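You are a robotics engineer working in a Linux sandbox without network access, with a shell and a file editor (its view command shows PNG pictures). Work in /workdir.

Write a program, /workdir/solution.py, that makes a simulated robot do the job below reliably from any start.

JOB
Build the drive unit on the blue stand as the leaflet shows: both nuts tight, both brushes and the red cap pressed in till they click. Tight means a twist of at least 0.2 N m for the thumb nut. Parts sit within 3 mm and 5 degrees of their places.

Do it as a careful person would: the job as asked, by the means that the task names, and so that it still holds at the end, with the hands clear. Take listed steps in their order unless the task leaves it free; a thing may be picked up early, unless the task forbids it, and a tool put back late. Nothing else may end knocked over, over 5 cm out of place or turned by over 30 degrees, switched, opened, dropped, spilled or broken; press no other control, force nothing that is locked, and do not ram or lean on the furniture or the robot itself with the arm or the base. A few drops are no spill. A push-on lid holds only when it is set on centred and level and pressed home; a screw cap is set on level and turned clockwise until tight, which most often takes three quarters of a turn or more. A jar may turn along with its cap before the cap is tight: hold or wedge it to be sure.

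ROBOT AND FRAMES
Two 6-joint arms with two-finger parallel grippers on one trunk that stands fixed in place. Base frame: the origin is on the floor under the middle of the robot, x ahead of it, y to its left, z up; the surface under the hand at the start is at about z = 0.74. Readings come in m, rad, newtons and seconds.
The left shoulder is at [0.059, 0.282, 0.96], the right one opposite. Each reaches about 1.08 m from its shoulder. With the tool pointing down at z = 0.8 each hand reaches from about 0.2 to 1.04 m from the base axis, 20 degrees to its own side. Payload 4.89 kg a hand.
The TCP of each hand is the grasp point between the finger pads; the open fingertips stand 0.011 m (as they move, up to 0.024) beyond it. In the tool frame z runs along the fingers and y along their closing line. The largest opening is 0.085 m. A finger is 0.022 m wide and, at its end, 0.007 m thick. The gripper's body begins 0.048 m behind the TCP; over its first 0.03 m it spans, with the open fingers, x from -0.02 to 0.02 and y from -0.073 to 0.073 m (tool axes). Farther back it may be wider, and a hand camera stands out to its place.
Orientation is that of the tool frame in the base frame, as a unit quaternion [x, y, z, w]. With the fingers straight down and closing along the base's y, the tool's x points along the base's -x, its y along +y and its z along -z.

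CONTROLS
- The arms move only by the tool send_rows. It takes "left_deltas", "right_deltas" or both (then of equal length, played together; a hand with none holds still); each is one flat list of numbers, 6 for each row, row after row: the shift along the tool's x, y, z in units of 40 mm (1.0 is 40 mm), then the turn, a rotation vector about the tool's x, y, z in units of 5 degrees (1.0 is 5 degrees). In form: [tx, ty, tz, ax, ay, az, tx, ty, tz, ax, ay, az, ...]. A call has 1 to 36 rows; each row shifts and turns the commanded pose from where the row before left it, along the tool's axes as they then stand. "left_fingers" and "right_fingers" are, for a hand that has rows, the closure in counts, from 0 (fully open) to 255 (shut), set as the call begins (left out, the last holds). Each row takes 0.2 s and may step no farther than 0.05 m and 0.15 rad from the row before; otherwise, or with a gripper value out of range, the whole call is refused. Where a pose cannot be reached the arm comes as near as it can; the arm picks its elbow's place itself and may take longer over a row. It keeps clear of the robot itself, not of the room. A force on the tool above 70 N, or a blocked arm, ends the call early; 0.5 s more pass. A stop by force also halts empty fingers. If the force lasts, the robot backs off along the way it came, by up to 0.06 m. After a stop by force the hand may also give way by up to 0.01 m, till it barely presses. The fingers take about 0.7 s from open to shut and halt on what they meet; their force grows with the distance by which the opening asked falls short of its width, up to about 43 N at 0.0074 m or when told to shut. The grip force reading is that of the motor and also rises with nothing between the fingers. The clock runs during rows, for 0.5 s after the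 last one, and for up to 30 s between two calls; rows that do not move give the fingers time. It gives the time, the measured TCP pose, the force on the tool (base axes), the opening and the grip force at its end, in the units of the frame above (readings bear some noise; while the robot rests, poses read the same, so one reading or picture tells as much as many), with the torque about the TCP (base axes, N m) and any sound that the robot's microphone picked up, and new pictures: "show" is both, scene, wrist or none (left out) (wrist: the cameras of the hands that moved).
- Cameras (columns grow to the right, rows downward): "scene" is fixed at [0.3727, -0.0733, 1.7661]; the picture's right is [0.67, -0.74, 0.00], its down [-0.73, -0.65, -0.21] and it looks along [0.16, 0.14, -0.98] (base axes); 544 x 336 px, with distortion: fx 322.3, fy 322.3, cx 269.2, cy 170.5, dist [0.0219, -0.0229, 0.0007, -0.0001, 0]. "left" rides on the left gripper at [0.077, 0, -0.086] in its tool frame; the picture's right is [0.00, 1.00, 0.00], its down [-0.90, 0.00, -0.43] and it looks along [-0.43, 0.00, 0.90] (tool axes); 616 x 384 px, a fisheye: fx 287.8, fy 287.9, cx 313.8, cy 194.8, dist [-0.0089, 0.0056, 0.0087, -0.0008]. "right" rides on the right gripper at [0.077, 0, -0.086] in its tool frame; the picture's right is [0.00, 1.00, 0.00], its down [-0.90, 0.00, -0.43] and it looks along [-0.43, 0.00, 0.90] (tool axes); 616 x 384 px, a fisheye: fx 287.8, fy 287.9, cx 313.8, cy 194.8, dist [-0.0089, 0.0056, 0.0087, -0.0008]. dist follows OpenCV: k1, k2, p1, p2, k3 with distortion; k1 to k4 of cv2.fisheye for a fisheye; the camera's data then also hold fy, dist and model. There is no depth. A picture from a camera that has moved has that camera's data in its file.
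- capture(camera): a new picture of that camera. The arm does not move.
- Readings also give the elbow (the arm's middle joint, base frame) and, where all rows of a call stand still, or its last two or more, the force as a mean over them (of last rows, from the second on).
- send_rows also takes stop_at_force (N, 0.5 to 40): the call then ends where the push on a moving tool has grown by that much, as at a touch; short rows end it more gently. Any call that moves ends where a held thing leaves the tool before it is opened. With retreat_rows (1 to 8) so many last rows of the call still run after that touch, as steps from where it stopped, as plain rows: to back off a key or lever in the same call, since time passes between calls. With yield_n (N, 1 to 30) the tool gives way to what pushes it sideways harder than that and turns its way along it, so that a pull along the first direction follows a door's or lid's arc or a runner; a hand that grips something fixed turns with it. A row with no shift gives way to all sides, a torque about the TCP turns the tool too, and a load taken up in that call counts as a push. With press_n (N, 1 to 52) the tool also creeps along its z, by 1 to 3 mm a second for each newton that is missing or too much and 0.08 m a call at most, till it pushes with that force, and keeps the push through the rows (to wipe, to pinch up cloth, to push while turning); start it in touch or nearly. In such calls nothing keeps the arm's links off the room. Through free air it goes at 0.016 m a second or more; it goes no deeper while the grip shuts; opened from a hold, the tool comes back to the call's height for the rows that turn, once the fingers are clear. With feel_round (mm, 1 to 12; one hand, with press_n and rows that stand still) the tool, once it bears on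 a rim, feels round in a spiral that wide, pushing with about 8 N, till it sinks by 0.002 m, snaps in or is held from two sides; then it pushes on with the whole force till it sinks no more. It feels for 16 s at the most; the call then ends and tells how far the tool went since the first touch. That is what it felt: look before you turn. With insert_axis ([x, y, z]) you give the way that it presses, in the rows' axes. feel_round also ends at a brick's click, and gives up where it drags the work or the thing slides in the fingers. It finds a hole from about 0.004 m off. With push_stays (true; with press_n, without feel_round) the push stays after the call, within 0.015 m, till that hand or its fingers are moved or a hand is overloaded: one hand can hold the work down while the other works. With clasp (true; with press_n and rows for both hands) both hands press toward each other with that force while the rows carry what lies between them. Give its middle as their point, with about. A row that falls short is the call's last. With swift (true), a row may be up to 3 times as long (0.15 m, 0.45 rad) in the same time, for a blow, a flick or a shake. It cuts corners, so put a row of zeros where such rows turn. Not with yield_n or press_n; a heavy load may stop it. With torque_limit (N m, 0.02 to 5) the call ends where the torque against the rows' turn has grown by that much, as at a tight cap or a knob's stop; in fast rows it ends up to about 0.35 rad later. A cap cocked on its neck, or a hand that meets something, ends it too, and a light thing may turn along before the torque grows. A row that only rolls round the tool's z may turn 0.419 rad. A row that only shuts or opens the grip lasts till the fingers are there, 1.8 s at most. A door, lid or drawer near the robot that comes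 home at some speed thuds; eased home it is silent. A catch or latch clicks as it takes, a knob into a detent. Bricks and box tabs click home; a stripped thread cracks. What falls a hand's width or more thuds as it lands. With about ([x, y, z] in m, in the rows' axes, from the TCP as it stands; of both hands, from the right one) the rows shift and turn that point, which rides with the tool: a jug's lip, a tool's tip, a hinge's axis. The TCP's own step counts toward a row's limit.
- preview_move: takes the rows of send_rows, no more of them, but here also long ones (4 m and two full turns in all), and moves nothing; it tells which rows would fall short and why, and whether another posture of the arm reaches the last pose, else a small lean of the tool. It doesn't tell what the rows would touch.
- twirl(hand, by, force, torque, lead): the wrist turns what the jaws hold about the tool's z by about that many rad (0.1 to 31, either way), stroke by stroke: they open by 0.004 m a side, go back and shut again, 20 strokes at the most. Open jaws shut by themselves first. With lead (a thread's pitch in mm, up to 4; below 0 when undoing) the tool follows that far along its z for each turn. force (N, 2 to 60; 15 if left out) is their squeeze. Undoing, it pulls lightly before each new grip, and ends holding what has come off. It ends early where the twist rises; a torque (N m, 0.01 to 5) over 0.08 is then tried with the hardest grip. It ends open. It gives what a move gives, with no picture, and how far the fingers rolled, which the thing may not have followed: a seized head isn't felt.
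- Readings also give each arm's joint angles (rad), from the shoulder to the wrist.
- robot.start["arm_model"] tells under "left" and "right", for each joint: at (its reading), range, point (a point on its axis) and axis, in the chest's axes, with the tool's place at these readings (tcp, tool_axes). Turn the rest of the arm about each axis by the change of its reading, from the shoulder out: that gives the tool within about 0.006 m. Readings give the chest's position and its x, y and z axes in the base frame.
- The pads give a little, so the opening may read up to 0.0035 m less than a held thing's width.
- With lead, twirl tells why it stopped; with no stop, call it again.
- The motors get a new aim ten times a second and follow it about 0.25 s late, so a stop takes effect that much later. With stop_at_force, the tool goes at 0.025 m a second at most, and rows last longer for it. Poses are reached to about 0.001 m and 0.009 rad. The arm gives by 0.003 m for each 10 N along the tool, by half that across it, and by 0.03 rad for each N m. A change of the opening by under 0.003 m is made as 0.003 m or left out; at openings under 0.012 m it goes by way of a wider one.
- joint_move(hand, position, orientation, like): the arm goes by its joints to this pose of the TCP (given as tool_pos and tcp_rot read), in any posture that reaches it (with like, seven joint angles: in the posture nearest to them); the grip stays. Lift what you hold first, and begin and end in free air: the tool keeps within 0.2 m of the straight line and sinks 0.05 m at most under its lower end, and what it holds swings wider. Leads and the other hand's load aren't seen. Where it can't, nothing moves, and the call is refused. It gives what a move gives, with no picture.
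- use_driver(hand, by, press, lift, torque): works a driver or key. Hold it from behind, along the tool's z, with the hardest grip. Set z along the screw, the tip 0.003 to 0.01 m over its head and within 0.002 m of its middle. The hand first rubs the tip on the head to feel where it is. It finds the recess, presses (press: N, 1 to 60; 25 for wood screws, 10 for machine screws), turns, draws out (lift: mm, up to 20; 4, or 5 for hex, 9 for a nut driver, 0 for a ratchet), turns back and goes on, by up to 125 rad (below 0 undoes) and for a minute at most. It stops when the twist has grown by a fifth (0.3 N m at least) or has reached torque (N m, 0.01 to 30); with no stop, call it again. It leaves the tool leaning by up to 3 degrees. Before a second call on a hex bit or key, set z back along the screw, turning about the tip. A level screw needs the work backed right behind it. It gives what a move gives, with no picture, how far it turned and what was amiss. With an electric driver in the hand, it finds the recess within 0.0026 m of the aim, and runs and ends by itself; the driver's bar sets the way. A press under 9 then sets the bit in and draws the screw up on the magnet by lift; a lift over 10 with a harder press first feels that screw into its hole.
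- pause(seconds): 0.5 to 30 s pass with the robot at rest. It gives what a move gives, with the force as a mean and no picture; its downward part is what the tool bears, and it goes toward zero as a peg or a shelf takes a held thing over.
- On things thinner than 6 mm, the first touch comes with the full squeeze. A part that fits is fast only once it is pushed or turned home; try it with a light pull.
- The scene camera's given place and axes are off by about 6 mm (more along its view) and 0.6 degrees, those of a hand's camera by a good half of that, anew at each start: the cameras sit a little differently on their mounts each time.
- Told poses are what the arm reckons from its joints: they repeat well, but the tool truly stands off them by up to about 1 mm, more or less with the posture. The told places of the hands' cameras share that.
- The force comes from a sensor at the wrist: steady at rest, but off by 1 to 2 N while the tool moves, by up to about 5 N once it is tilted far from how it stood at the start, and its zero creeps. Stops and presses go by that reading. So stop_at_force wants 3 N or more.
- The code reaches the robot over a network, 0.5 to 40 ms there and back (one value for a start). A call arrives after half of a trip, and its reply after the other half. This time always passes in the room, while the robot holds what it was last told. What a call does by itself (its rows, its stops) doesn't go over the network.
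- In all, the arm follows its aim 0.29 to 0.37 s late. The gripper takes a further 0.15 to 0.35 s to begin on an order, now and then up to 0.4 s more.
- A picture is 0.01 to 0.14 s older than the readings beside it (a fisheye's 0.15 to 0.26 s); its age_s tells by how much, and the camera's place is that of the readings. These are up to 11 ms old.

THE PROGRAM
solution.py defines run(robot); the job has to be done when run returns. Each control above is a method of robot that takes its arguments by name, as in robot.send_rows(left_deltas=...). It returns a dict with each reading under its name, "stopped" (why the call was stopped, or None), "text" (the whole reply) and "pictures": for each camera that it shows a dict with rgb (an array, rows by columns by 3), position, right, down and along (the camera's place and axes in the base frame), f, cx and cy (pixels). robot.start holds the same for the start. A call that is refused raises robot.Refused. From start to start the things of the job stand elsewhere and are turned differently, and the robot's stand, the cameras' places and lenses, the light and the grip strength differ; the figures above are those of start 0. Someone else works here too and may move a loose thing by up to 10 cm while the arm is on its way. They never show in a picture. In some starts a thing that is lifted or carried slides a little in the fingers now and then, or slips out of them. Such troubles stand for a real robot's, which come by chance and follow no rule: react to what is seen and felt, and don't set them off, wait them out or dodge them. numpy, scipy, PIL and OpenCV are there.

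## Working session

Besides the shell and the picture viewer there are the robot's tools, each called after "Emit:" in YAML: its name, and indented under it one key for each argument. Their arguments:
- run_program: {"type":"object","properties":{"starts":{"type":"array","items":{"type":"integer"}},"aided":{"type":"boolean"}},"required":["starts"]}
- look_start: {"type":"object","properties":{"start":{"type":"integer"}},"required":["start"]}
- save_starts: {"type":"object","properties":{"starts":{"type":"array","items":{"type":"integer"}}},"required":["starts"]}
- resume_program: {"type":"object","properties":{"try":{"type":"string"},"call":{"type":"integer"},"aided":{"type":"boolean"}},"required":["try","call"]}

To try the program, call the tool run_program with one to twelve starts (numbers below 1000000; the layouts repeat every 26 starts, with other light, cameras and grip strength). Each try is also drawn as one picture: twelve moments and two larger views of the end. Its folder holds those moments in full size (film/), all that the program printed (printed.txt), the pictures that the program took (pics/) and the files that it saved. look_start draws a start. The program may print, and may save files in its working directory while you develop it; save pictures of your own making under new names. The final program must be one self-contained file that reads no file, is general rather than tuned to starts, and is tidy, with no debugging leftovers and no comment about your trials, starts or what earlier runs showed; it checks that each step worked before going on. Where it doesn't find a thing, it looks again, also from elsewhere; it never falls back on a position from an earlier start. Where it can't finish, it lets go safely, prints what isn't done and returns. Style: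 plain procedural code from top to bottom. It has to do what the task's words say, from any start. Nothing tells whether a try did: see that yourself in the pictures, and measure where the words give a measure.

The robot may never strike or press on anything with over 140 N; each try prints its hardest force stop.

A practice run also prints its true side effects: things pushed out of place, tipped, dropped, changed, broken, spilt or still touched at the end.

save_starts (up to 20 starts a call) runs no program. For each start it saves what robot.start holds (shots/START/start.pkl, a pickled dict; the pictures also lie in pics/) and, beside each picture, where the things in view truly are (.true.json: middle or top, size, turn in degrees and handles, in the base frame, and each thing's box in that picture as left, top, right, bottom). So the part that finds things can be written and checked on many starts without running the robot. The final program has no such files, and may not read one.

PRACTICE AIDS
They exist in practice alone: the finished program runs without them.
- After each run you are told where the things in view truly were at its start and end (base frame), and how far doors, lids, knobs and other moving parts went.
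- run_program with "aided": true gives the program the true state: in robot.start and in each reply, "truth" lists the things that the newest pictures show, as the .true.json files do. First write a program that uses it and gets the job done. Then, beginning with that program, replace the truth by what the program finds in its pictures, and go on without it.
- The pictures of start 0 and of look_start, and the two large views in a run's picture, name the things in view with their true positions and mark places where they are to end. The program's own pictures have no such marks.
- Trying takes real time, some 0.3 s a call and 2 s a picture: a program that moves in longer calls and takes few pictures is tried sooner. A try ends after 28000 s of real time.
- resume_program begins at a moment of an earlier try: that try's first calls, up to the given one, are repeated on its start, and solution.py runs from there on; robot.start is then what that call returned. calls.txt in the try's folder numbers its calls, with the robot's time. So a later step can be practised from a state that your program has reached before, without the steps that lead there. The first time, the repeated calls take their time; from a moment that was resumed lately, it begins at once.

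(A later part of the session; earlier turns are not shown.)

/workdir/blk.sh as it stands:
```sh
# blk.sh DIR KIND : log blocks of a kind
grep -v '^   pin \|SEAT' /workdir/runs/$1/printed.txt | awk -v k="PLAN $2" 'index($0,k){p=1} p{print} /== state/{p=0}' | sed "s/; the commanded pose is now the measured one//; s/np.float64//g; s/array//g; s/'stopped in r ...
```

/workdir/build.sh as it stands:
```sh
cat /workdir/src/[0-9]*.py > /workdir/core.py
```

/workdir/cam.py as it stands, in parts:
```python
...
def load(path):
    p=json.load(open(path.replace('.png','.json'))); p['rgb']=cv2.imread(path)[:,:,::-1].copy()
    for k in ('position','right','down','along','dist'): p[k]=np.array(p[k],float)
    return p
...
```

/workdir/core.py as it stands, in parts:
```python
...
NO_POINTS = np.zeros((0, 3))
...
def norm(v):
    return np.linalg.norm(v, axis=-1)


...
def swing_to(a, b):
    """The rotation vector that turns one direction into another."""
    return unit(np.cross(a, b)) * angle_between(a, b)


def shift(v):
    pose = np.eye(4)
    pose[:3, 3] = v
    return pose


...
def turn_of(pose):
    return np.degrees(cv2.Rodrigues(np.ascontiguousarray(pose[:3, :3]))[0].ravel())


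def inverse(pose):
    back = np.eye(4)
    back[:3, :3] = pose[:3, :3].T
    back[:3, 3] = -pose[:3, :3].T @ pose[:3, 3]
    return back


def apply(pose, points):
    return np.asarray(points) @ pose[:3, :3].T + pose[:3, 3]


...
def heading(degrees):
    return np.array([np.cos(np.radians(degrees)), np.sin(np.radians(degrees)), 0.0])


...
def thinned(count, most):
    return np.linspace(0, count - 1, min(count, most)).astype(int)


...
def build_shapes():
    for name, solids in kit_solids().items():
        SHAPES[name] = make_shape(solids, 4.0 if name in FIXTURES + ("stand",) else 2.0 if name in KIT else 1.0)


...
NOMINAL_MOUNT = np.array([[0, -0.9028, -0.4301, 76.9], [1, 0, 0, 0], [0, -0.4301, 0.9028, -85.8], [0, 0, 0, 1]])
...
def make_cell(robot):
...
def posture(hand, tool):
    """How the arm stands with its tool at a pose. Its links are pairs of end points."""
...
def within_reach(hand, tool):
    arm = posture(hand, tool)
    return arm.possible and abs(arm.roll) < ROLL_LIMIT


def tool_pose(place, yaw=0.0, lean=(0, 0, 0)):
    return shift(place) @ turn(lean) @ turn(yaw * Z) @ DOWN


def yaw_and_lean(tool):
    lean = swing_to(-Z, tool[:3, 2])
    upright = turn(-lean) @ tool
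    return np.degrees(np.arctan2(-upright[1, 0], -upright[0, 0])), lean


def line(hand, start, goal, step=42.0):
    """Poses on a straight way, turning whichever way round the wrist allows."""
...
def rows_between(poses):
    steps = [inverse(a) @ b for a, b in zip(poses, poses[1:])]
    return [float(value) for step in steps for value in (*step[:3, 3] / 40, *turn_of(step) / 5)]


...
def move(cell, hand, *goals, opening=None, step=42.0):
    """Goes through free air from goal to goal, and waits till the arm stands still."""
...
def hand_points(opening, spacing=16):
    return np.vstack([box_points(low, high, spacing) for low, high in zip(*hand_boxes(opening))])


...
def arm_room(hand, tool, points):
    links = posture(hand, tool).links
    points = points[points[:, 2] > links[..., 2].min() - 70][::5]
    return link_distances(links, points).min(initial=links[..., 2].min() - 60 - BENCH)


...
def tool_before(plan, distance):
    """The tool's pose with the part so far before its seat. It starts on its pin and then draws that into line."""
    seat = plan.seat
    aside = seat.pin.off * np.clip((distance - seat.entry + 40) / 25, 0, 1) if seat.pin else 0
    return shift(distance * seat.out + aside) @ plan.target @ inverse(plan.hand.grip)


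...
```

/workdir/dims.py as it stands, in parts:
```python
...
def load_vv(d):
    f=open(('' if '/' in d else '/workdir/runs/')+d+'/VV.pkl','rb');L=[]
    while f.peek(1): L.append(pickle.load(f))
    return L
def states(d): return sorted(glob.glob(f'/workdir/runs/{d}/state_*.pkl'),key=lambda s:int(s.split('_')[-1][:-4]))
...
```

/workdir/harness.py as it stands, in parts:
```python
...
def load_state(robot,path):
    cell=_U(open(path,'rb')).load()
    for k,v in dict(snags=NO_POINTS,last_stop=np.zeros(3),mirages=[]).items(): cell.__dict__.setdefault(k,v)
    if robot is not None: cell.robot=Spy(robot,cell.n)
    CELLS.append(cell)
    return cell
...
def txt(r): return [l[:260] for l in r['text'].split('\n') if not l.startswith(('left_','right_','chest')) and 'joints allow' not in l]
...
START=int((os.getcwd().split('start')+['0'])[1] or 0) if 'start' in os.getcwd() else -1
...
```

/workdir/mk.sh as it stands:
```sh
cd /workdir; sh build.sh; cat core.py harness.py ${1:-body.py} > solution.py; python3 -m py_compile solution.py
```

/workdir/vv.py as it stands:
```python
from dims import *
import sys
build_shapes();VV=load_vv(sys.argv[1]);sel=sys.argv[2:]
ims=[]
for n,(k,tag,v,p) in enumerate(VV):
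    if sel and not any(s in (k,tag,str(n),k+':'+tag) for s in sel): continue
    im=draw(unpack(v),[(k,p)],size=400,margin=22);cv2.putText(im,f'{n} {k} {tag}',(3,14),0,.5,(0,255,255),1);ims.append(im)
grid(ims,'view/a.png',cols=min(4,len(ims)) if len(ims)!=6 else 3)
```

View /workdir/view/a.png

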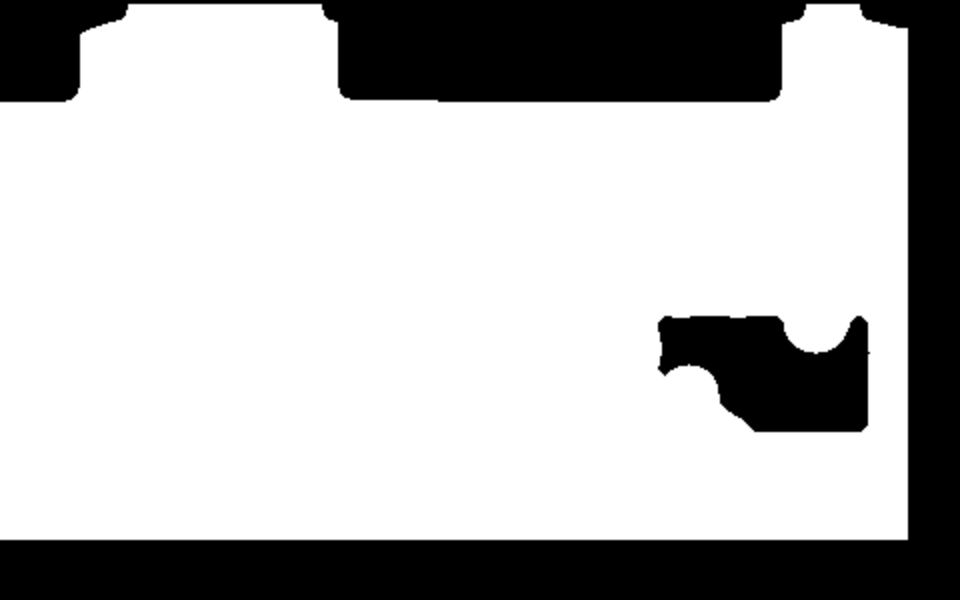

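```bash
cd /workdir; sed -n 240,262p runs/030_start114/calls.txt | cut -c1-200; echo; sh blk.sh 030_start118 "short sleeve" 150; sh blk.sh 030_start118 washer 150;  sh blk.sh 030_start118 nut 150
```

```text
240 414.5 s capture
241 416.9 s send_rows
242 416.9 s capture
243 420.6 s send_rows
244 420.6 s capture
245 422.6 s send_rows
246 424.5 s send_rows
247 425.9 s send_rows
248 427.6 s send_rows
249 431.2 s send_rows
250 431.2 s capture
251 433.6 s send_rows
252 435.0 s send_rows
253 435.0 s capture
254 436.7 s send_rows
255 437.9 s send_rows
256 455.3 s send_rows
257 455.3 s capture
258 457.2 s send_rows
259 458.2 s send_rows
260 458.3 s capture
261 460.0 s send_rows
262 466.5 s send_rows

 PLAN short sleeve left 30 12.70 [1.49 1.02 5.07] True
 closely [-0.48 0.1 -0. ] 0.75 0.37 #13
 grasp F[0.3 0.4 1.1] Tz0.04 o12.7 
 inhand [0.05 0.04 0.07] [-0.02 -2.13 0.13] -12 0.72 0.67 #14
 before [ 0.17 1.01 120.06]
 advanced [-0.03 0.21 16.96] 0.00 F[-2.1 0.3 0.4] Tz0.03 o12.7 [F]
 inhand [ 0.03 -0.1 0.03] [-0.02 0.03 0.05] -12 0.61 0.54 #16
 advanced [-0.13 0.72 6.18] 0.00 F[-1.3 -0.5 0.1] Tz0.00 o12.7 [F]
 inhand [-5.26 -0.11 8.5 ] [ 0.03 -0.74 -0.1 ] -2 0.58 0.54 #18
Setback: the short sleeve has turned in the fingers
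 inhand [0.29 0.03 0.17] [-0.07 2.14 0.07] -12 0.61 0.61 #20
 down [-0.14 0.46 -3.39] F[0.5 0.1 1.3] Tz0.02 o12.7 
== state 179: short sleeve 532s cpu46 clock338
 PLAN short sleeve left 30 12.70 [1.49 1.04 5.09] True
 closely [-0.35 0.39 -0. ] 0.76 0.36 #21
 grasp F[0.1 0.4 0.8] Tz0.04 o12.7 
 inhand [ 0.02 -0.05 0.01] [ 0. -0. -0.] -1 0.65 0.65 #22
 before [ 1. 1.32 120.41]
 advanced [ 0.3 1.22 117.01] 0.00 F[-0.4 0.6 0.8] Tz0.07 o12.7 [F]
 inhand [ 0.49 -0.1 0.28] [ 0.03 -0.59 0.08] -9 0.40 0.38 #24
 advanced [-0.72 0.26 0.3 ] 0.00 F[0. 0.8 1. ] Tz0.08 o12.7 [F]
== state 200: short sleeve 588s cpu49 clock375
 PLAN short sleeve left -30 12.70 [1.49 1.02 5.09] True
 closely [0.05 0.6 0. ] 0.85 0.72 #28
 grasp F[-0.3 0.5 0.4] Tz-0.01 o12.7 
 inhand [-0.11 -0. -0.34] [-0.02 -2.32 0. ] -11 0.76 0.75 #29
 before [ -0.61 1.15 119.96]
 advanced [-0.11 -0.35 43.46] 0.00 F[-1.7 1.1 -0.6] Tz-0.09 o12.7 [F]
 inhand [ 0.01 -0.03 0.08] [-0.03 0.63 0.03] -12 0.79 0.78 #30
 advanced [-0.13 -0.12 37.01] 0.00 F[-2. 0.9 -0.5] Tz-0.06 o12.7 [F]
 inhand [-0. -0.05 0. ] [-0. 0. 0.] -1 0.80 0.80 #31
 advanced [-0.13 -0.03 28.81] 0.00 F[-1.8 1.4 -0.8] Tz-0.10 o12.7 [F]
 inhand [-0.01 -0.06 0. ] [-0. 0. 0.] -1 0.69 0.69 #32
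 advanced [ 0.58 -0.13 12.51] 0.00 F[-2.3 1. -0.6] Tz-0.07 o12.7 [F]
 inhand [-0.01 -0.05 0. ] [-0. 0. 0.] -1 0.70 0.70 #33
 advanced [ 0.08 -0.24 5.21] 0.00 F[-3. 0.3 -0.6] Tz-0.02 o12.7 [F]
 inhand [ 0.02 -0.05 0.15] [-0.01 1.28 0.02] -10 0.67 0.66 #34
 advanced [0.12 0.18 0.3 ] 0.00 F[-0.8 0.8 1. ] Tz-0.07 o12.7 [F]
== state 233: short sleeve 685s cpu54 clock425
 PLAN washer left 0 18 [1. 0.5 2.2] True
 closely [-0.41 0.22 -0. ] 0.90 0.80 #73
 grasp F[-0.1 1. 0.7] Tz0.00 o17.9 
 inhand [0.03 0. 0.36] [-0.01 -0.09 -0.02] -12 0.80 0.79 #74
 before [-0.55 0.14 20.23]
 advanced [-0.45 0.14 3.83] 2.82 F[0.4 0.5 1.5] Tz-0.01 o17.9 [F]
 inhand [0. 0. 0.] [0. 0. 0.] -1 0.02 0.02 #78
 advanced [-0.25 -0.06 3.53] 2.82 F[0. 1.3 1.4] Tz-0.02 o17.9 [F]
 stuck? 0.31 5.65 0.42 0.00 #84
== state 420: washer 1276s cpu102 clock777
 PLAN washer left 0 18 [1. 0.5 2.2] True
 closely [-0.47 0. -0. ] 0.90 0.79 #85
 grasp F[0.4 0.1 0.9] Tz-0.01 o17.9 
 inhand [-0.02 -0.05 -3.16] [-0.01 0.4 0. ] -5 0.51 0.39 #86
 inhand [-0.07 -0.04 -0.85] [ 0.01 -0.65 0.04] -11 0.69 0.56 #87
 before [ 0.18 0.04 21.04]
 advanced [ 0.08 -0.16 16.84] 4.05 F[-0.1 0.8 0.4] Tz0.00 o17.9 [F]
 inhand [ 0.35 -0.01 0. ] [0. 1.76 0. ] -1 0.44 0.44 #89
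 advanced [-0.59 0.03 17.29] 4.05 F[-0.7 0.6 0.7] Tz-0.02 o17.9 [F]
 felt [-4.04 3.27 5.39] F[ 5. -1.1 7.6] Tz-0.06 o17.9 [' [-0.004, 0.0035, 0.0003]']
 inhand [-0.02 0.03 0. ] [0. 0. 0.] -1 0.44 0.44 #91
 advanced [-1.77 0.5 5.19] 4.05 F[-0.3 1. 1. ] Tz-0.01 o17.9 [F]
 inhand [-0.12 -0.01 -0.03] [ 0. 3.6 -0.02] -10 0.45 0.43 #92
 advanced [-1.19 0.48 5.46] 4.05 F[-0.1 0.9 1.5] Tz-0.01 o17.9 [F]
 felt [-1.51 1.2 5.27] F[-1.5 -2.1 8.2] Tz-0.04 o17.9 [' [-0.0008, 0.0009, -0.0001]']
 inhand [-0. 0.03 0. ] [ 0. -0. 0.] -1 0.47 0.47 #94
 advanced [-1.1 1.08 5.37] 4.05 F[-0.3 0.2 1.6] Tz-0.03 o17.9 [F]
 inhand [-0.01 -0. 0. ] [0. 0. 0.] -1 0.49 0.49 #96
 advanced [-0.99 0.48 5.57] 4.05 F[-0.4 1. 1.3] Tz-0.01 o17.9 [F]
 advanced [-0.85 -0.02 5.27] 4.05 F[-0.4 1.1 7.5] Tz-0.01 o17.9 
 stuck? 0.15 10.44 0.33 -0.05 #99
== state 460: washer 1747s cpu106 clock865
 PLAN nut left 0 25 [1. 0. 1.] True
 closely [-1.01 0.29 -0. ] 0.88 0.84 #100
 grasp F[0.4 0.7 1.3] Tz0.00 o24.8 
 inhand [ 0.16 -0.03 0. ] [-0. -0. 0.] -1 0.73 0.73 #101
 before [ 0.01 -0.25 12.89]
 advanced [-0.54 -0.35 9.19] 0.00 F[-0.7 0.5 0.6] Tz-0.01 o24.8 [F]
 inhand [-0.46 0.01 -0. ] [-0.04 -0.62 0.04] -1 0.69 0.69 #104
 advanced [-0.67 -0.4 7.39] 0.00 F[-0.2 0.6 0.4] Tz-0.02 o24.8 [F]
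 felt [ 0.29 -2.15 -1.3 ] F[-0.2 3.8 8.2] Tz0.01 o24.4 [' [0.0011, -0.0021, -0.0008]']
== state 482: nut 1884s cpu108 clock913
 PLAN nut left 0 25 [1. 0. 1.] True
 closely [-1.18 -0.22 -0. ] 0.84 0.72 #109
 grasp F[0.1 0.8 0.7] Tz-0.02 o24.8 
 inhand [-0.06 -0.12 -0. ] [-0. 0. -0.] -1 0.65 0.65 #110
 before [-0.03 -1.23 12.69]
 advanced [-0.83 -0.48 8.09] 0.00 F[-0.6 0.3 -0.1] Tz-0.04 o24.8 [F]
 inhand [-0.17 0.05 0. ] [ 0.01 -0.94 0.01] -9 0.76 0.25 #113
 advanced [-0.41 -0.72 8.1 ] 0.00 F[0.1 0.8 0.2] Tz0.00 o24.8 [F]
 felt [-4.84 -0.71 -0.8 ] F[8.3 1.7 8.1] Tz-0.06 o24.8 [' [-0.004, -0.0003, -0.001]']
== state 558: nut 2412s cpu111 clock1072
```

```bash
cd /workdir; grep -B12 -A14 "Setback" runs/030_start121/printed.txt | grep -v " pin " | cut -c1-140; grep -h "before" runs/030_start*/printed.txt runs/029_start*/printed.txt | python3 -c "
import sys,re,numpy as np
A=np.array([[float(x) for x in re.findall(r'-?\d+\.\d*',l)][:2] for l in sys.stdin]);n=np.hypot(*A.T);n=n[n<10];print(len(n),np.percentile(n,[50,75,90,97,100]))"; grep -h "stroke 2[2-9]\|stroke 3\|pressturn" runs/030_start1{18,20,21}/printed.txt | cut -c1-75
```

```text
== state 353: nut  1220s cpu84 clock697
   stroke 1 -47.36 F[0.5 2.5 0.8] Tz0.01 o24.8 
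   stroke 11 -47.61 F[-0.7  2.   1.4] Tz0.03 o24.4 
   stroke 21 -47.36 F[0.1 0.5 4. ] Tz0.07 o24.8 
   stroke 22 -47.15 F[-1.   2.2  2.3] Tz0.05 o24.8 
   stroke 23 -46.74 F[-0.8  0.4  3.4] Tz0.17 o24.8 
   stroke 24 -47.25 F[1.8 2.8 0.9] Tz0.13 o24.8 
   stroke 25 -47.00 F[-0.7  3.5  0.5] Tz0.14 o24.8 
   stroke 26 -47.00 F[1.8 2.8 0.4] Tz0.14 o24.4 
   stroke 27 -47.51 F[1.6 3.1 0.7] Tz0.09 o24.4 
   stroke 28 -47.25 F[0.7 2.8 0.3] Tz0.10 o24.4 
   pressturn -39.85 [-0.6  -3.23 -7.6 ] F[-8.  -3.7 42.7] Tz0.09 o25.2 
Setback: the left arm was stopped: stopped in row 4 (left hand): the held thing left the tool; the commanded pose is now the measured one
   stroke 29 -47.51 F[0.7 0.  1.4] Tz0.12 o24.8 
   stroke 30 -47.61 F[2.4 2.2 0. ] Tz0.14 o24.8 
   stroke 31 -47.36 F[1.8 2.2 0.5] Tz0.16 o24.8 
   stroke 32 -16.07 F[0.4 2.  0.8] Tz-0.08 o24.8 ['stopped in row 5 (left hand): the torque grew by the amount asked; the commanded pose is 
   stroke 33 30.19 F[-1.1  1.8  0.1] Tz-0.06 o24.8 ['stopped in row 4 (left hand): the torque grew by the amount asked; the commanded pose i
   stroke 34 28.99 F[-0.6  2.1  0.6] Tz-0.09 o24.8 ['stopped in row 4 (left hand): the torque grew by the amount asked; the commanded pose i
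   PLAN nut left 0 25 [1.   0.01 1.01] True
   closely [-0.33  0.56 -0.  ] 0.85 0.74 #68
   grasp  F[-0.3  0.4  0.4] Tz-0.01 o24.8 
   inhand [-0.06  0.08 -0.  ] [-0. -0.  0.] -1 0.59 0.59 #69
   before [ 0.14 -0.53 11.69]
   advanced [-0.61 -0.12  0.09] 0.00 F[-0.5 -0.2  1.2] Tz0.00 o24.8 ['stopped in row 8 ( FORCE']
== state 455: nut  2098s cpu86 clock901
130 [0.83363089 1.21753901 1.50660552 1.6725977  2.63190045]
   stroke 22 -46.52 F[-0.7  1.1  5.2] Tz0.01 o24.4 
   stroke 23 -42.56 F[-0.3  2.7  0.5] Tz-0.23 o24.4 ['stopped in row 5 (lef
   stroke 24 38.28 F[-0.2  2.2  0.9] Tz-0.13 o24.8 ['stopped in row 3 (left
   stroke 25 32.99 F[0.8 3.4 0.3] Tz-0.24 o24.8 ['stopped in row 4 (left ha
   stroke 22 -47.92 F[-4.   0.8  3.2] Tz0.07 o24.8 
   stroke 23 -47.56 F[-3.7 -0.8  1.8] Tz0.23 o24.8 
   stroke 24 35.37 F[ 0.7 -1.8  0.9] Tz-0.29 o24.8 ['stopped in row 4 (left
   stroke 25 42.44 F[ 1.7 -2.1  0.6] Tz-0.29 o24.8 ['stopped in row 3 (left
   stroke 26 22.83 F[ 0.6 -1.9  0.5] Tz-0.19 o24.8 ['stopped in row 4 (left
   stroke 22 -47.56 F[3.2 1.8 1.3] Tz-0.02 o24.9 
   stroke 23 -42.21 F[1.  2.4 1.2] Tz-0.24 o24.9 ['stopped in row 5 (right 
   stroke 24 39.61 F[0.3 3.4 1.7] Tz-0.18 o24.9 ['stopped in row 3 (right h
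   stroke 25 23.16 F[-0.5  3.4  1.3] Tz-0.31 o24.9 ['stopped in row 4 (righ
   stroke 22 -45.58 F[ 1.8 -1.5  4.1] Tz0.11 o24.9 
   stroke 23 -40.64 F[-0.2 -1.   1. ] Tz-0.21 o24.4 ['stopped in row 5 (rig
   stroke 24 41.54 F[ 1.2 -1.   1.1] Tz-0.21 o24.4 ['stopped in row 3 (righ
   stroke 25 38.60 F[ 1.2 -1.6  1.1] Tz-0.19 o24.4 ['stopped in row 4 (righ
   stroke 22 -47.15 F[-1.   2.2  2.3] Tz0.05 o24.8 
   stroke 23 -46.74 F[-0.8  0.4  3.4] Tz0.17 o24.8 
   stroke 24 -47.25 F[1.8 2.8 0.9] Tz0.13 o24.8 
   stroke 25 -47.00 F[-0.7  3.5  0.5] Tz0.14 o24.8 
   stroke 26 -47.00 F[1.8 2.8 0.4] Tz0.14 o24.4 
   stroke 27 -47.51 F[1.6 3.1 0.7] Tz0.09 o24.4 
   stroke 28 -47.25 F[0.7 2.8 0.3] Tz0.10 o24.4 
   pressturn -39.85 [-0.6  -3.23 -7.6 ] F[-8.  -3.7 42.7] Tz0.09 o25.2 
   stroke 29 -47.51 F[0.7 0.  1.4] Tz0.12 o24.8 
   stroke 30 -47.61 F[2.4 2.2 0. ] Tz0.14 o24.8 
   stroke 31 -47.36 F[1.8 2.2 0.5] Tz0.16 o24.8 
   stroke 32 -16.07 F[0.4 2.  0.8] Tz-0.08 o24.8 ['stopped in row 5 (left h
   stroke 33 30.19 F[-1.1  1.8  0.1] Tz-0.06 o24.8 ['stopped in row 4 (left
   stroke 34 28.99 F[-0.6  2.1  0.6] Tz-0.09 o24.8 ['stopped in row 4 (left
   stroke 22 -46.03 F[-3.7  2.   3.2] Tz0.10 o24.8 
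   stroke 23 -46.39 F[-2.4 -0.1  1.1] Tz0.00 o24.8 ['stopped in row 5 (left
   stroke 24 -47.00 F[-2.1  0.2  1.2] Tz0.16 o24.4 
   stroke 25 -47.11 F[-1.9  1.5  1.1] Tz0.09 o24.4 
   stroke 26 -47.00 F[-1.8  2.1  0.9] Tz0.07 o24.4 
   stroke 27 -47.00 F[-2.4  2.1  1.1] Tz0.11 o24.8 
   stroke 28 -47.00 F[-1.3  0.5  0.3] Tz0.14 o24.8 
   pressturn 28.74 [ 0.3  -1.37 -4.3 ] F[-1.6  0.   4.6] Tz0.00 o16.8 ['sto
   pressturn 27.10 [-0.   -1.57 -4.2 ] F[-0.8 -1.4  4.3] Tz-0.04 o16.8 ['st
```

```bash
cd /workdir; python3 - <<'E'
from dims import *
build_shapes()
cell=load_state(None,'runs/030_start114/state_266.pkl');p=cell.plan;h=p.hand
t=tool_before(p,120);print(t,vars(posture(h,t)),yaw_and_lean(t),yaw_and_lean(p.pick),p.pick[:3,3],p.seat.pin.off,h.offset)
VV=load_vv('030_start114')
for n in (12,14,15,16):
    k,tag,v,pose=VV[n];print(n,tag,v['tool'][:3,3],yaw_and_lean(v['tool']),pose[:3,3]-p.target[:3,3],swing_to(Z,pose[:3,2]))
for d in sorted(glob.glob('runs/0[23][09]_start*')):
    if '020' in d: continue
    c=load_state(None,states(d[5:])[0]);print(d,c.stand.pose[:3,3],[ (h.offset[:2],(inverse(NOMINAL_MOUNT)@h.mount)[:3,3],turn_of(inverse(NOMINAL_MOUNT)@h.mount)) for h in c.hands])
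E
python3 vv.py runs/030_start114 12 13 14 15
```

```text
[[ -0.85  -0.34   0.4  512.32]
 [ -0.3    0.94   0.14  45.03]
 [ -0.43   0.    -0.9  939.88]
 [  0.     0.     0.     1.  ]] {'roll': np.float64(-51.69001214370953), 'spare': np.float64(354.9182865789752), 'askew': np.float64(0.3491079008915132), 'possible': np.True_, 'links': array([[[ -18.9 ,  306.71,  960.2 ],
        [  76.84,  240.12, 1368.89]],

       [[ 155.64,  353.41, 1368.89],
        [ 412.05,  175.07, 1132.01]],

       [[ 419.48,  185.75, 1132.01],
        [ 335.54,   65.07, 1132.01]],

       [[ 335.54,   65.07, 1132.01],
        [ 422.61,    4.51, 1161.19]],

       [[ 406.63,    7.12, 1176.6 ],
        [ 457.05,   25.2 , 1063.66]]])} (np.float64(19.65950686374764), array([  8.57, -23.89,   0.  ])) (np.float64(19.99998727972641), array([ 10.26, -28.19,   0.  ])) [404.91 314.75 772.32] [0.55 0.6  0.  ] [-0.04 -0.25 -0.  ]
12 inhand [528.86  50.15 961.2 ] (np.float64(19.977332351590125), array([  6.63, -17.98,   0.  ])) [ 12.28   4.01 141.01] [-1.76  5.08  0.  ]
14 inhand [513.56  45.75 938.6 ] (np.float64(20.024145088675496), array([  6.66, -18.03,   0.  ])) [ -0.74   0.47 116.63] [-2.23  6.3   0.  ]
15 inhand [510.76  41.85 938.5 ] (np.float64(19.475756471922903), array([  6.79, -19.72,   0.  ])) [ -2.31  -3.27 116.59] [-2.27  5.86  0.  ]
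16 inhand [509.36  44.05 936.4 ] (np.float64(20.311700563443726), array([  9.57, -25.31,   0.  ])) [ -1.62   0.19 116.98] [ 0.73 -1.52  0.  ]
runs/029_start107 [614.97  49.67 740.  ] [(array([0.2 , 0.05]), array([ 3.7 , -0.91, -3.45]), array([-0.28,  0.06, -0.15])), (array([-0.2 , -0.05]), array([-0.59, -0.29,  2.74]), array([-0.44, -0.21, -0.19]))]
runs/029_start113 [614.91  -0.1  740.  ] [(array([-0.04, -0.2 ]), array([-1.51,  0.87, -4.15]), array([-0.23,  0.  ,  0.02])), (array([0.04, 0.2 ]), array([ 0.05, -0.19, -1.83]), array([-0.37,  0.3 ,  0.07]))]
runs/029_start116 [614.64  49.83 740.  ] [(array([-0.75,  0.09]), array([-1.84,  0.1 , -2.88]), array([ 0.11, -0.11, -0.09])), (array([ 0.75, -0.09]), array([-1.53, -0.03, 11.31]), array([-0.18, -0.2 , -0.16]))]
runs/029_start45 [614.74  50.39 740.  ] [(array([-0.08,  0.34]), array([ 3.55, -0.93, -2.06]), array([-0.23,  0.18, -0.06])), (array([ 0.08, -0.34]), array([-1.54, -0.55,  4.7 ]), array([-0.1 , -0.22,  0.05]))]
runs/030_start114 [565.09  49.56 740.  ] [(array([-0.04, -0.25]), array([0.93, 1.08, 7.17]), array([-0.26, -0.01, -0.17])), (array([0.04, 0.25]), array([ 0.09, -0.81, -3.11]), array([-0.52,  0.13, -0.01]))]
runs/030_start118 [565.47  -0.13 740.01] [(array([-0.61,  0.16]), array([ 0.25,  0.86, -4.06]), array([ 0.25,  0.03, -0.14])), (array([ 0.61, -0.16]), array([-1.5 ,  1.63,  3.17]), array([-0.29, -0.19, -0.13]))]
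runs/030_start120 [714.33 -50.02 740.  ] [(array([-0.34,  0.2 ]), array([-0.79, -0.2 ,  0.89]), array([-0.09,  0.04, -0.14])), (array([ 0.34, -0.2 ]), array([ 1.51, -0.14, -8.3 ]), array([ 0.  , -0.03, -0.15]))]
runs/030_start121 [615.05  99.84 740.01] [(array([-0.45,  0.39]), array([2.86, 1.51, 0.93]), array([-0.32,  0.04, -0.25])), (array([ 0.45, -0.39]), array([-2.36,  0.15, -0.76]), array([-0.08, -0.05, -0.17]))]
```

View /workdir/view/a.png

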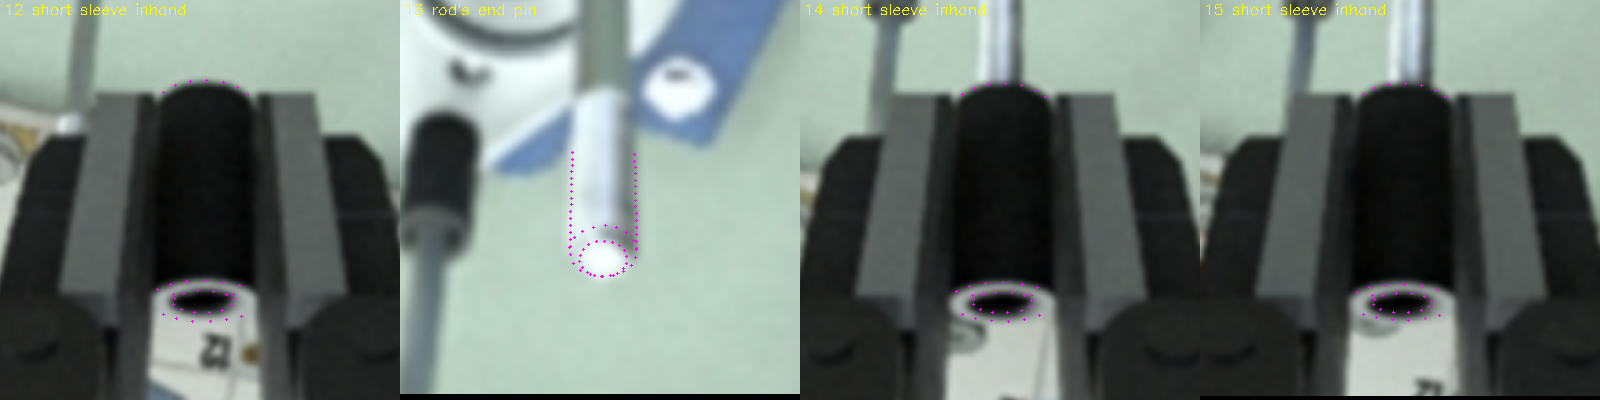

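```bash
cd /workdir; grep -rh "joints allow" runs/*/printed.txt | cut -c1-400 | sed 's/.*\(.\{150\}joints allow.\{0,100\}\).*/\1/' | head -3; python3 - <<'E'
from dims import *
S=pickle.load(open('shots/10/start.pkl','rb'));print(S['arm_model']['left']);print(S['left_joint angles'])
cell=load_state(None,'runs/030_start114/state_266.pkl');print(cell.reply['text'])
E
grep -rh "falls\? short\|fell short\|not reach" runs/*/printed.txt | cut -c1-300 | head
```

```text
left joints allow a turn about the tool's z of: [3.316, -2.618]
  grasp: p[654.59 198.2  856.4 ] aim-[0.5  0.14 0.29] F[ 0.  -0.4  0.8] T[0.08 0.01 0.  ] o5.5 ["left joints allow a turn about the tool's z of: [3.142, -2.967]"]
  lifted: p[654.59 198.5  881.6 ] aim-[ 0.35 -0.11  0.06] F[ 0.1 -0.2 -2.1] T[0.09 0.04 0.  ] o5.5 ["left joints allow a turn about the tool's z of: [3.142, -2.967]"]
{'at': [-0.0644, 0.07365, 0.0, 1.75353, 1.82719, 1.57132, -0.06283], 'range': [[-2.96706, 2.96706], [-1.65806, 1.95477], [0.0, 0.0], [0.03491, 2.86234], [-1.15192, 4.76475], [-2.96706, 2.96706], [-3.05433, 3.05433]], 'point': [[0.06, 0.42, 0.0], [0.0689, 0.2823, 0.0], [0.0689, 0.2823, 0.0], [0.0916, 0.415, 0.4239], [0.4701, 0.4394, 0.3245], [0.4782, 0.3127, 0.3245], [0.578, 0.3192, 0.2245]], 'axis': [[0.0, 0.0, -1.0], [-0.0643, 0.9979, 0.0], [0.0, 0.0, 0.0], [-0.0643, 0.9979, 0.0], [0.0643, -0.9979, 0.0], [0.9979, 0.0643, 0.0001], [-0.0001, -0.0006, 1.0]], 'slides': [False, False, False, False, False, False, False], 'tcp': [0.578, 0.3193, 0.0825], 'tool_axes': [[-1.0, -0.0016, -0.0001], [-0.0016, 1.0, 0.0006], [0.0001, 0.0006, -1.0]]}
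[-0.065, 0.073, 0.0, 1.754, 1.827, 1.571, -0.063]
clock: 471.2
left_tool_pos: [0.5127, 0.0439, 0.9441]
left_tcp_rot: [-0.172, 0.961, 0.043, 0.213]
left_ft_force: [-1.0, 0.2, 0.6]
left_mean force: [-1.23, 0.49, 0.71]
left_ft_torque: [-0.05, -0.11, -0.08]
left_opening: 0.0227
left_grasp_force: 0.0
left_joint angles: [0.611, 0.276, 0.0, 1.923, 2.454, 1.932, 0.918]
left_elbow: [0.151, 0.3481, 1.3688]
right_tool_pos: [0.3901, -0.5298, 1.0298]
right_tcp_rot: [0.001, 1.0, 0.001, -0.002]
right_ft_force: [0.4, -0.9, 0.2]
right_mean force: [0.13, -0.75, 0.56]
right_ft_torque: [0.14, 0.06, 0.01]
right_opening: 0.0851
right_grasp_force: 0.0
right_joint angles: [-0.716, -0.391, 0.0, 2.169, 1.775, 1.571, -0.714]
right_elbow: [-0.057, -0.309, 1.3531]
chest position: [-0.0001, 0.0, 0.9602]
chest axes: [[1.0, 0.0, 0.0], [0.0, 1.0, 0.0], [0.0, 0.0, 1.0]]
```

```bash
cd /workdir; cat > ex_reach.py <<'E'
def run(robot):
    cell=make_cell(robot);rng=np.random.default_rng(START);out=[]
    h=cell.hands[START%2];o=h.other
    move(cell,o,tool_pose(o.base+(330,110*o.side,70)))
    move(cell,h,tool_pose((520,200*h.side,1030)))
    n=0
    while n<330:
        lean=rng.uniform(15,62)*heading(rng.uniform(0,360))
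        p=np.array([rng.uniform(340,620) if n%3 else rng.uniform(340,900),h.side*rng.uniform(-330,480),rng.uniform(750,800) if n%5 else rng.uniform(800,980)])
        t=tool_pose(p,rng.uniform(-180,180),lean)
        if n==0: t=tool_pose((405,315*h.side,772),20*h.side,(10.26*h.side,-28.19,0))
        if not within_reach(h,t) or arm_room(h,t,NO_POINTS)<4 or abs(t[2,1])>0.3: continue
        n+=1;up=shift(120*Z)@t
        P=[h.aim]+line(h,h.aim,up);P=[P[i] for i in thinned(len(P),28)]+line(h,up,t)
        try: r=robot.preview_move(**{h.name+'_deltas':rows_between(P)});s=r['text']
        except robot.Refused as e: s='REF '+str(e)
        out.append((h.name,t,s))
    pickle.dump(out,open('R.pkl','wb'));print(out[0][2][:600])
    for t in (tool_pose((405,315*h.side,900),20*h.side,(10.26*h.side,-28.19,0)),tool_pose((375,315*h.side,900),20*h.side,(15*h.side,-48,0)),tool_pose((520,200*h.side,1030))):
        try: move(cell,h,t)
        except Setback as e: print(e)
        print(h.pose[:3,3]-t[:3,3],turn_of(h.pose@inverse(t)),txt(cell.reply))
E
sh mk.sh ex_reach.py
```

```text
(no output)
```

Emit:
run_program:
  starts: [10,11]
  aided: true

```text
start 10: the program ran to its end; ended at 15 s after 335 calls; force stops 0; side effects: none; picture: runs/031_start10/film.png
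truly, at the start (base frame, m): end shield middle [0.67, 0.09, 0.803], turned -76.0 degrees; field stack middle [0.705, 0.301, 0.763], turned -50.0 degrees; motor armature middle [0.384, -0.079, 0.762], turned 85.0 degrees; brush bracket middle [0.613, -0.075, 0.762], turned 12.0 degrees; ball bearing middle [0.532, -0.074, 0.759], turned -90.0 degrees; short sleeve middle [0.36, 0.315, 0.753], turned 101.0 degrees; long sleeve middle [0.563, 0.231, 0.746], turned 84.0 degrees; thick washer middle [0.457, 0.331, 0.758], turned -90.0 degrees; ball bearing middle [0.532, -0.128, 0.759], turned -90.0 degrees; short sleeve middle [0.415, 0.319, 0.753], turned 121.0 degrees; long sleeve middle [0.562, 0.085, 0.763], turned -25.0 degrees; thick washer middle [0.457, 0.277, 0.758], turned -90.0 degrees; shaft collar middle [0.351, -0.279, 0.747], turned 100.0 degrees; cooling fan middle [0.415, -0.098, 0.747], turned -101.0 degrees; belt pulley middle [0.386, 0.022, 0.749], turned 121.0 degrees; thumb nut middle [0.705, 0.011, 0.747], turned 127.0 degrees
truly, at the end (base frame, m): end shield middle [0.67, 0.09, 0.803], turned -76.0 degrees; field stack middle [0.705, 0.301, 0.763], turned -50.0 degrees; motor armature middle [0.384, -0.079, 0.762], turned 85.0 degrees; brush bracket middle [0.613, -0.075, 0.762], turned 12.0 degrees; ball bearing middle [0.532, -0.074, 0.759], turned -90.0 degrees; short sleeve middle [0.36, 0.315, 0.753], turned 101.0 degrees; long sleeve middle [0.563, 0.231, 0.746], turned 84.0 degrees; thick washer middle [0.457, 0.331, 0.758], turned -90.0 degrees; ball bearing middle [0.532, -0.128, 0.759], turned -90.0 degrees; short sleeve middle [0.415, 0.319, 0.753], turned 121.0 degrees; long sleeve middle [0.562, 0.085, 0.763], turned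 -25.0 degrees; thick washer middle [0.457, 0.277, 0.758], turned -90.0 degrees; shaft collar middle [0.351, -0.279, 0.747], turned 100.0 degrees; cooling fan middle [0.415, -0.098, 0.747], turned -101.0 degrees; belt pulley middle [0.386, 0.022, 0.749], turned 121.0 degrees; thumb nut middle [0.705, 0.011, 0.747], turned 127.0 degrees
left hand would fall short: row 9, 10 (row 9: the arm would meet the robot's body; short by 0.011 m and 0.0 rad; another posture of the arm reaches the last pose)
[0.5 0.5 0.1] [0.09 0.11 0.07] ['clock: 10.8']
[20.7 -0.1  0. ] [-3.45 13.55  0.62] ['clock: 11.8', "left hand out of reach, approached as far as the arm can: row 2 (row 2: the arm would meet the robot's body; short by 0.01 m and 0.122 rad)"]
[ 29.3   8.2 -26.7] [-3.33 13.55  0.34] ['clock: 14.6']

start 11: the program ran to its end; ended at 25 s after 335 calls; force stops 0; side effects: none; picture: runs/031_start11/film.png
truly, at the start (base frame, m): end shield middle [0.649, 0.276, 0.803], turned 5.0 degrees; field stack middle [0.665, 0.411, 0.763], turned 99.0 degrees; motor armature middle [0.413, -0.016, 0.758], turned -144.0 degrees; brush bracket middle [0.687, 0.096, 0.756], turned 173.0 degrees; ball bearing middle [0.547, 0.018, 0.759], turned -93.0 degrees; short sleeve middle [0.579, 0.344, 0.753], turned 6.0 degrees; long sleeve middle [0.536, 0.117, 0.763], turned -25.0 degrees; thick washer middle [0.424, 0.41, 0.758], turned -85.0 degrees; ball bearing middle [0.544, -0.036, 0.759], turned -93.0 degrees; short sleeve middle [0.542, 0.192, 0.759], turned 75.0 degrees; long sleeve middle [0.677, 0.172, 0.757], turned -115.0 degrees; thick washer middle [0.429, 0.356, 0.758], turned -85.0 degrees; shaft collar middle [0.411, -0.139, 0.747], turned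 -67.0 degrees; cooling fan middle [0.378, -0.113, 0.746], turned -85.0 degrees; belt pulley middle [0.461, 0.177, 0.749], turned 26.0 degrees; thumb nut middle [0.376, 0.155, 0.747], turned 10.0 degrees
truly, at the end (base frame, m): end shield middle [0.649, 0.276, 0.803], turned 5.0 degrees; field stack middle [0.665, 0.411, 0.763], turned 99.0 degrees; motor armature middle [0.413, -0.016, 0.758], turned -144.0 degrees; brush bracket middle [0.687, 0.096, 0.756], turned 173.0 degrees; ball bearing middle [0.547, 0.018, 0.759], turned -93.0 degrees; short sleeve middle [0.579, 0.344, 0.753], turned 6.0 degrees; long sleeve middle [0.536, 0.117, 0.763], turned -25.0 degrees; thick washer middle [0.424, 0.41, 0.758], turned -85.0 degrees; ball bearing middle [0.544, -0.036, 0.759], turned -93.0 degrees; short sleeve middle [0.542, 0.192, 0.759], turned 75.0 degrees; long sleeve middle [0.677, 0.172, 0.757], turned -115.0 degrees; thick washer middle [0.429, 0.356, 0.758], turned -85.0 degrees; shaft collar middle [0.411, -0.139, 0.747], turned -67.0 degrees; cooling fan middle [0.378, -0.113, 0.746], turned -85.0 degrees; belt pulley middle [0.461, 0.177, 0.749], turned 26.0 degrees; thumb nut middle [0.376, 0.155, 0.747], turned 10.0 degrees
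right hand would fall short: row 9, 10 (row 9: the arm would meet the robot's body; short by 0.005 m and 0.0 rad; another posture of the arm reaches the last pose)
[ 0.3 -0.3  0.1] [-0.05 -0.01 -0.28] ['clock: 21.2']
[20.2 -0.1 -0.1] [ 3.49 13.43 -0.46] ['clock: 22.2', "right hand out of reach, approached as far as the arm can: row 2 (row 2: the arm would meet the robot's body; short by 0.01 m and 0.122 rad)"]
[ 30.   -8.3 -26.4] [ 3.45 13.44 -0.57] ['clock: 25.0']
```

```bash
cd /workdir; cat > t24.py <<'E'
from dims import *
import re,collections
cell=load_state(None,'runs/030_start114/state_266.pkl')
D=[]
for d in glob.glob('runs/03*_start*/R.pkl'): D+=pickle.load(open(d,'rb'))
print(collections.Counter(re.sub(r'[\d.,]+','',s.split('(')[-1])[:60] for _,_,s in D).most_common(8))
rows=[]
for n,t,s in D:
    h=cell.hands[n=='right'];m=[]
    for tt in (t,shift(60*Z)@t,shift(120*Z)@t):
        a=posture(h,tt);span=a.links[1,1]-h.base
        ua=np.linspace(*a.links[0],30);fa=np.linspace(*a.links[1],30);hp=apply(tt,hand_points(85,20))
        d=lambda P,Q:norm(P[:,None]-Q).min()
        m.append([817-a.spare,d(ua,np.linspace(*a.links[2],10)),d(ua,np.linspace(*a.links[3],10)),d(fa,hp),d(fa,np.linspace(*a.links[4],10)),a.links[2:,:,0].min()])
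    rows.append((('short' in s),np.min(m,0),a.roll,h.side*t[1,2],s,t[:3,3]*(1,h.side,1)))
rows.sort(key=lambda r:r[1][1])
print(''.join('X' if r[0] else '.' for r in rows))
for r in rows:
    if r[0]: print(r[1].round(),round(r[2]),round(r[3],2),r[5].round(),re.sub(r'.*short: | the arm would|short by|; another.*','',r[4])[-80:])
E
python3 t24.py | cut -c1-700 | head -70
```

```text
[('every row is in reach', 646), ("row : the arm would meet the robot's body; short by  m and  ", 5), (' is at the shoulder); short by  m and  rad; another posture ', 5), ('row : the arm would meet the other arm; short by  m and  rad', 4)]
.XX...........................X.......................................X...........................................................................................................................................................................................................................................................................X.....................................................X.......................................................................X...X................................................X..............................................X..............................................X.....X..........X...............X...............
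[153. 141. 141. 121. 152. 203.] -20 0.17 [405. 315. 772.] row 9, 10 (row 9: meet the robot's body;  0.011 m and 0.0 rad
[153. 141. 141. 121. 152. 203.] 20 0.17 [405. 315. 772.] row 9, 10 (row 9: meet the robot's body;  0.005 m and 0.0 rad
[211. 193. 184.  99. 134. 128.] 7 -0.32 [357.  65. 767.] it does with the tool turned by [-0.175, 0.122, -0.157] rad about the base axes)
[270. 243. 231.  98. 139. 211.] 5 -0.22 [453.  76. 756.] it does with the tool turned by [-0.122, 0.105, -0.209] rad about the base axes)
[503. 380. 364. 102. 150. 174.] -163 -0.27 [ 390. -216.  757.] row 30 (row 30: meet the robot's body;  0.031 m and 0.0 rad
[530. 387. 387.  84. 136. 143.] 96 0.13 [ 357. -177.  809.] t does with the tool turned by [-0.052, -0.227, -0.105] rad about the base axes)
[780. 392. 392. 121. 165. 781.] 143 0.25 [800. 277. 965.] ow 20 (row 20: joint 3 at its end (1 is at the shoulder);  0.009 m and 0.052 rad
[794. 392. 392. 148. 161. 746.] -81 -0.42 [780. -88. 932.] ow 16 (row 16: joint 3 at its end (1 is at the shoulder);  0.014 m and 0.052 rad
[806. 392. 392. 133. 166. 855.] 32 -0.11 [884. 220. 784.] ow 10 (row 10: joint 3 at its end (1 is at the shoulder);  0.009 m and 0.017 rad
[750. 392. 392.  68. 122. 163.] -78 0.42 [ 378. -325.  762.] r arm;  0.011 m and 0.052 rad; no clear posture reaches the last pose from here)
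[743. 392. 392.  85. 139. 182.] -119 0.4 [ 359. -320.  756.] r arm;  0.029 m and 0.052 rad; no clear posture reaches the last pose from here)
[708. 392. 392. 121. 158. 230.] -126 0.14 [ 362. -330.  845.] ; it does with the tool turned by [-0.209, 0.14, -0.07] rad about the base axes)
[803. 392. 392. 138. 166. 599.] -54 0.09 [ 574. -202.  869.] row 10 (row 10: joint 3 at its end (1 is at the shoulder);  0.02 m and 0.035 rad
[798. 392. 392. 151. 162. 826.] 45 -0.44 [794. 293. 915.] row 13 (row 13: joint 3 at its end (1 is at the shoulder);  0.014 m and 0.07 rad
```

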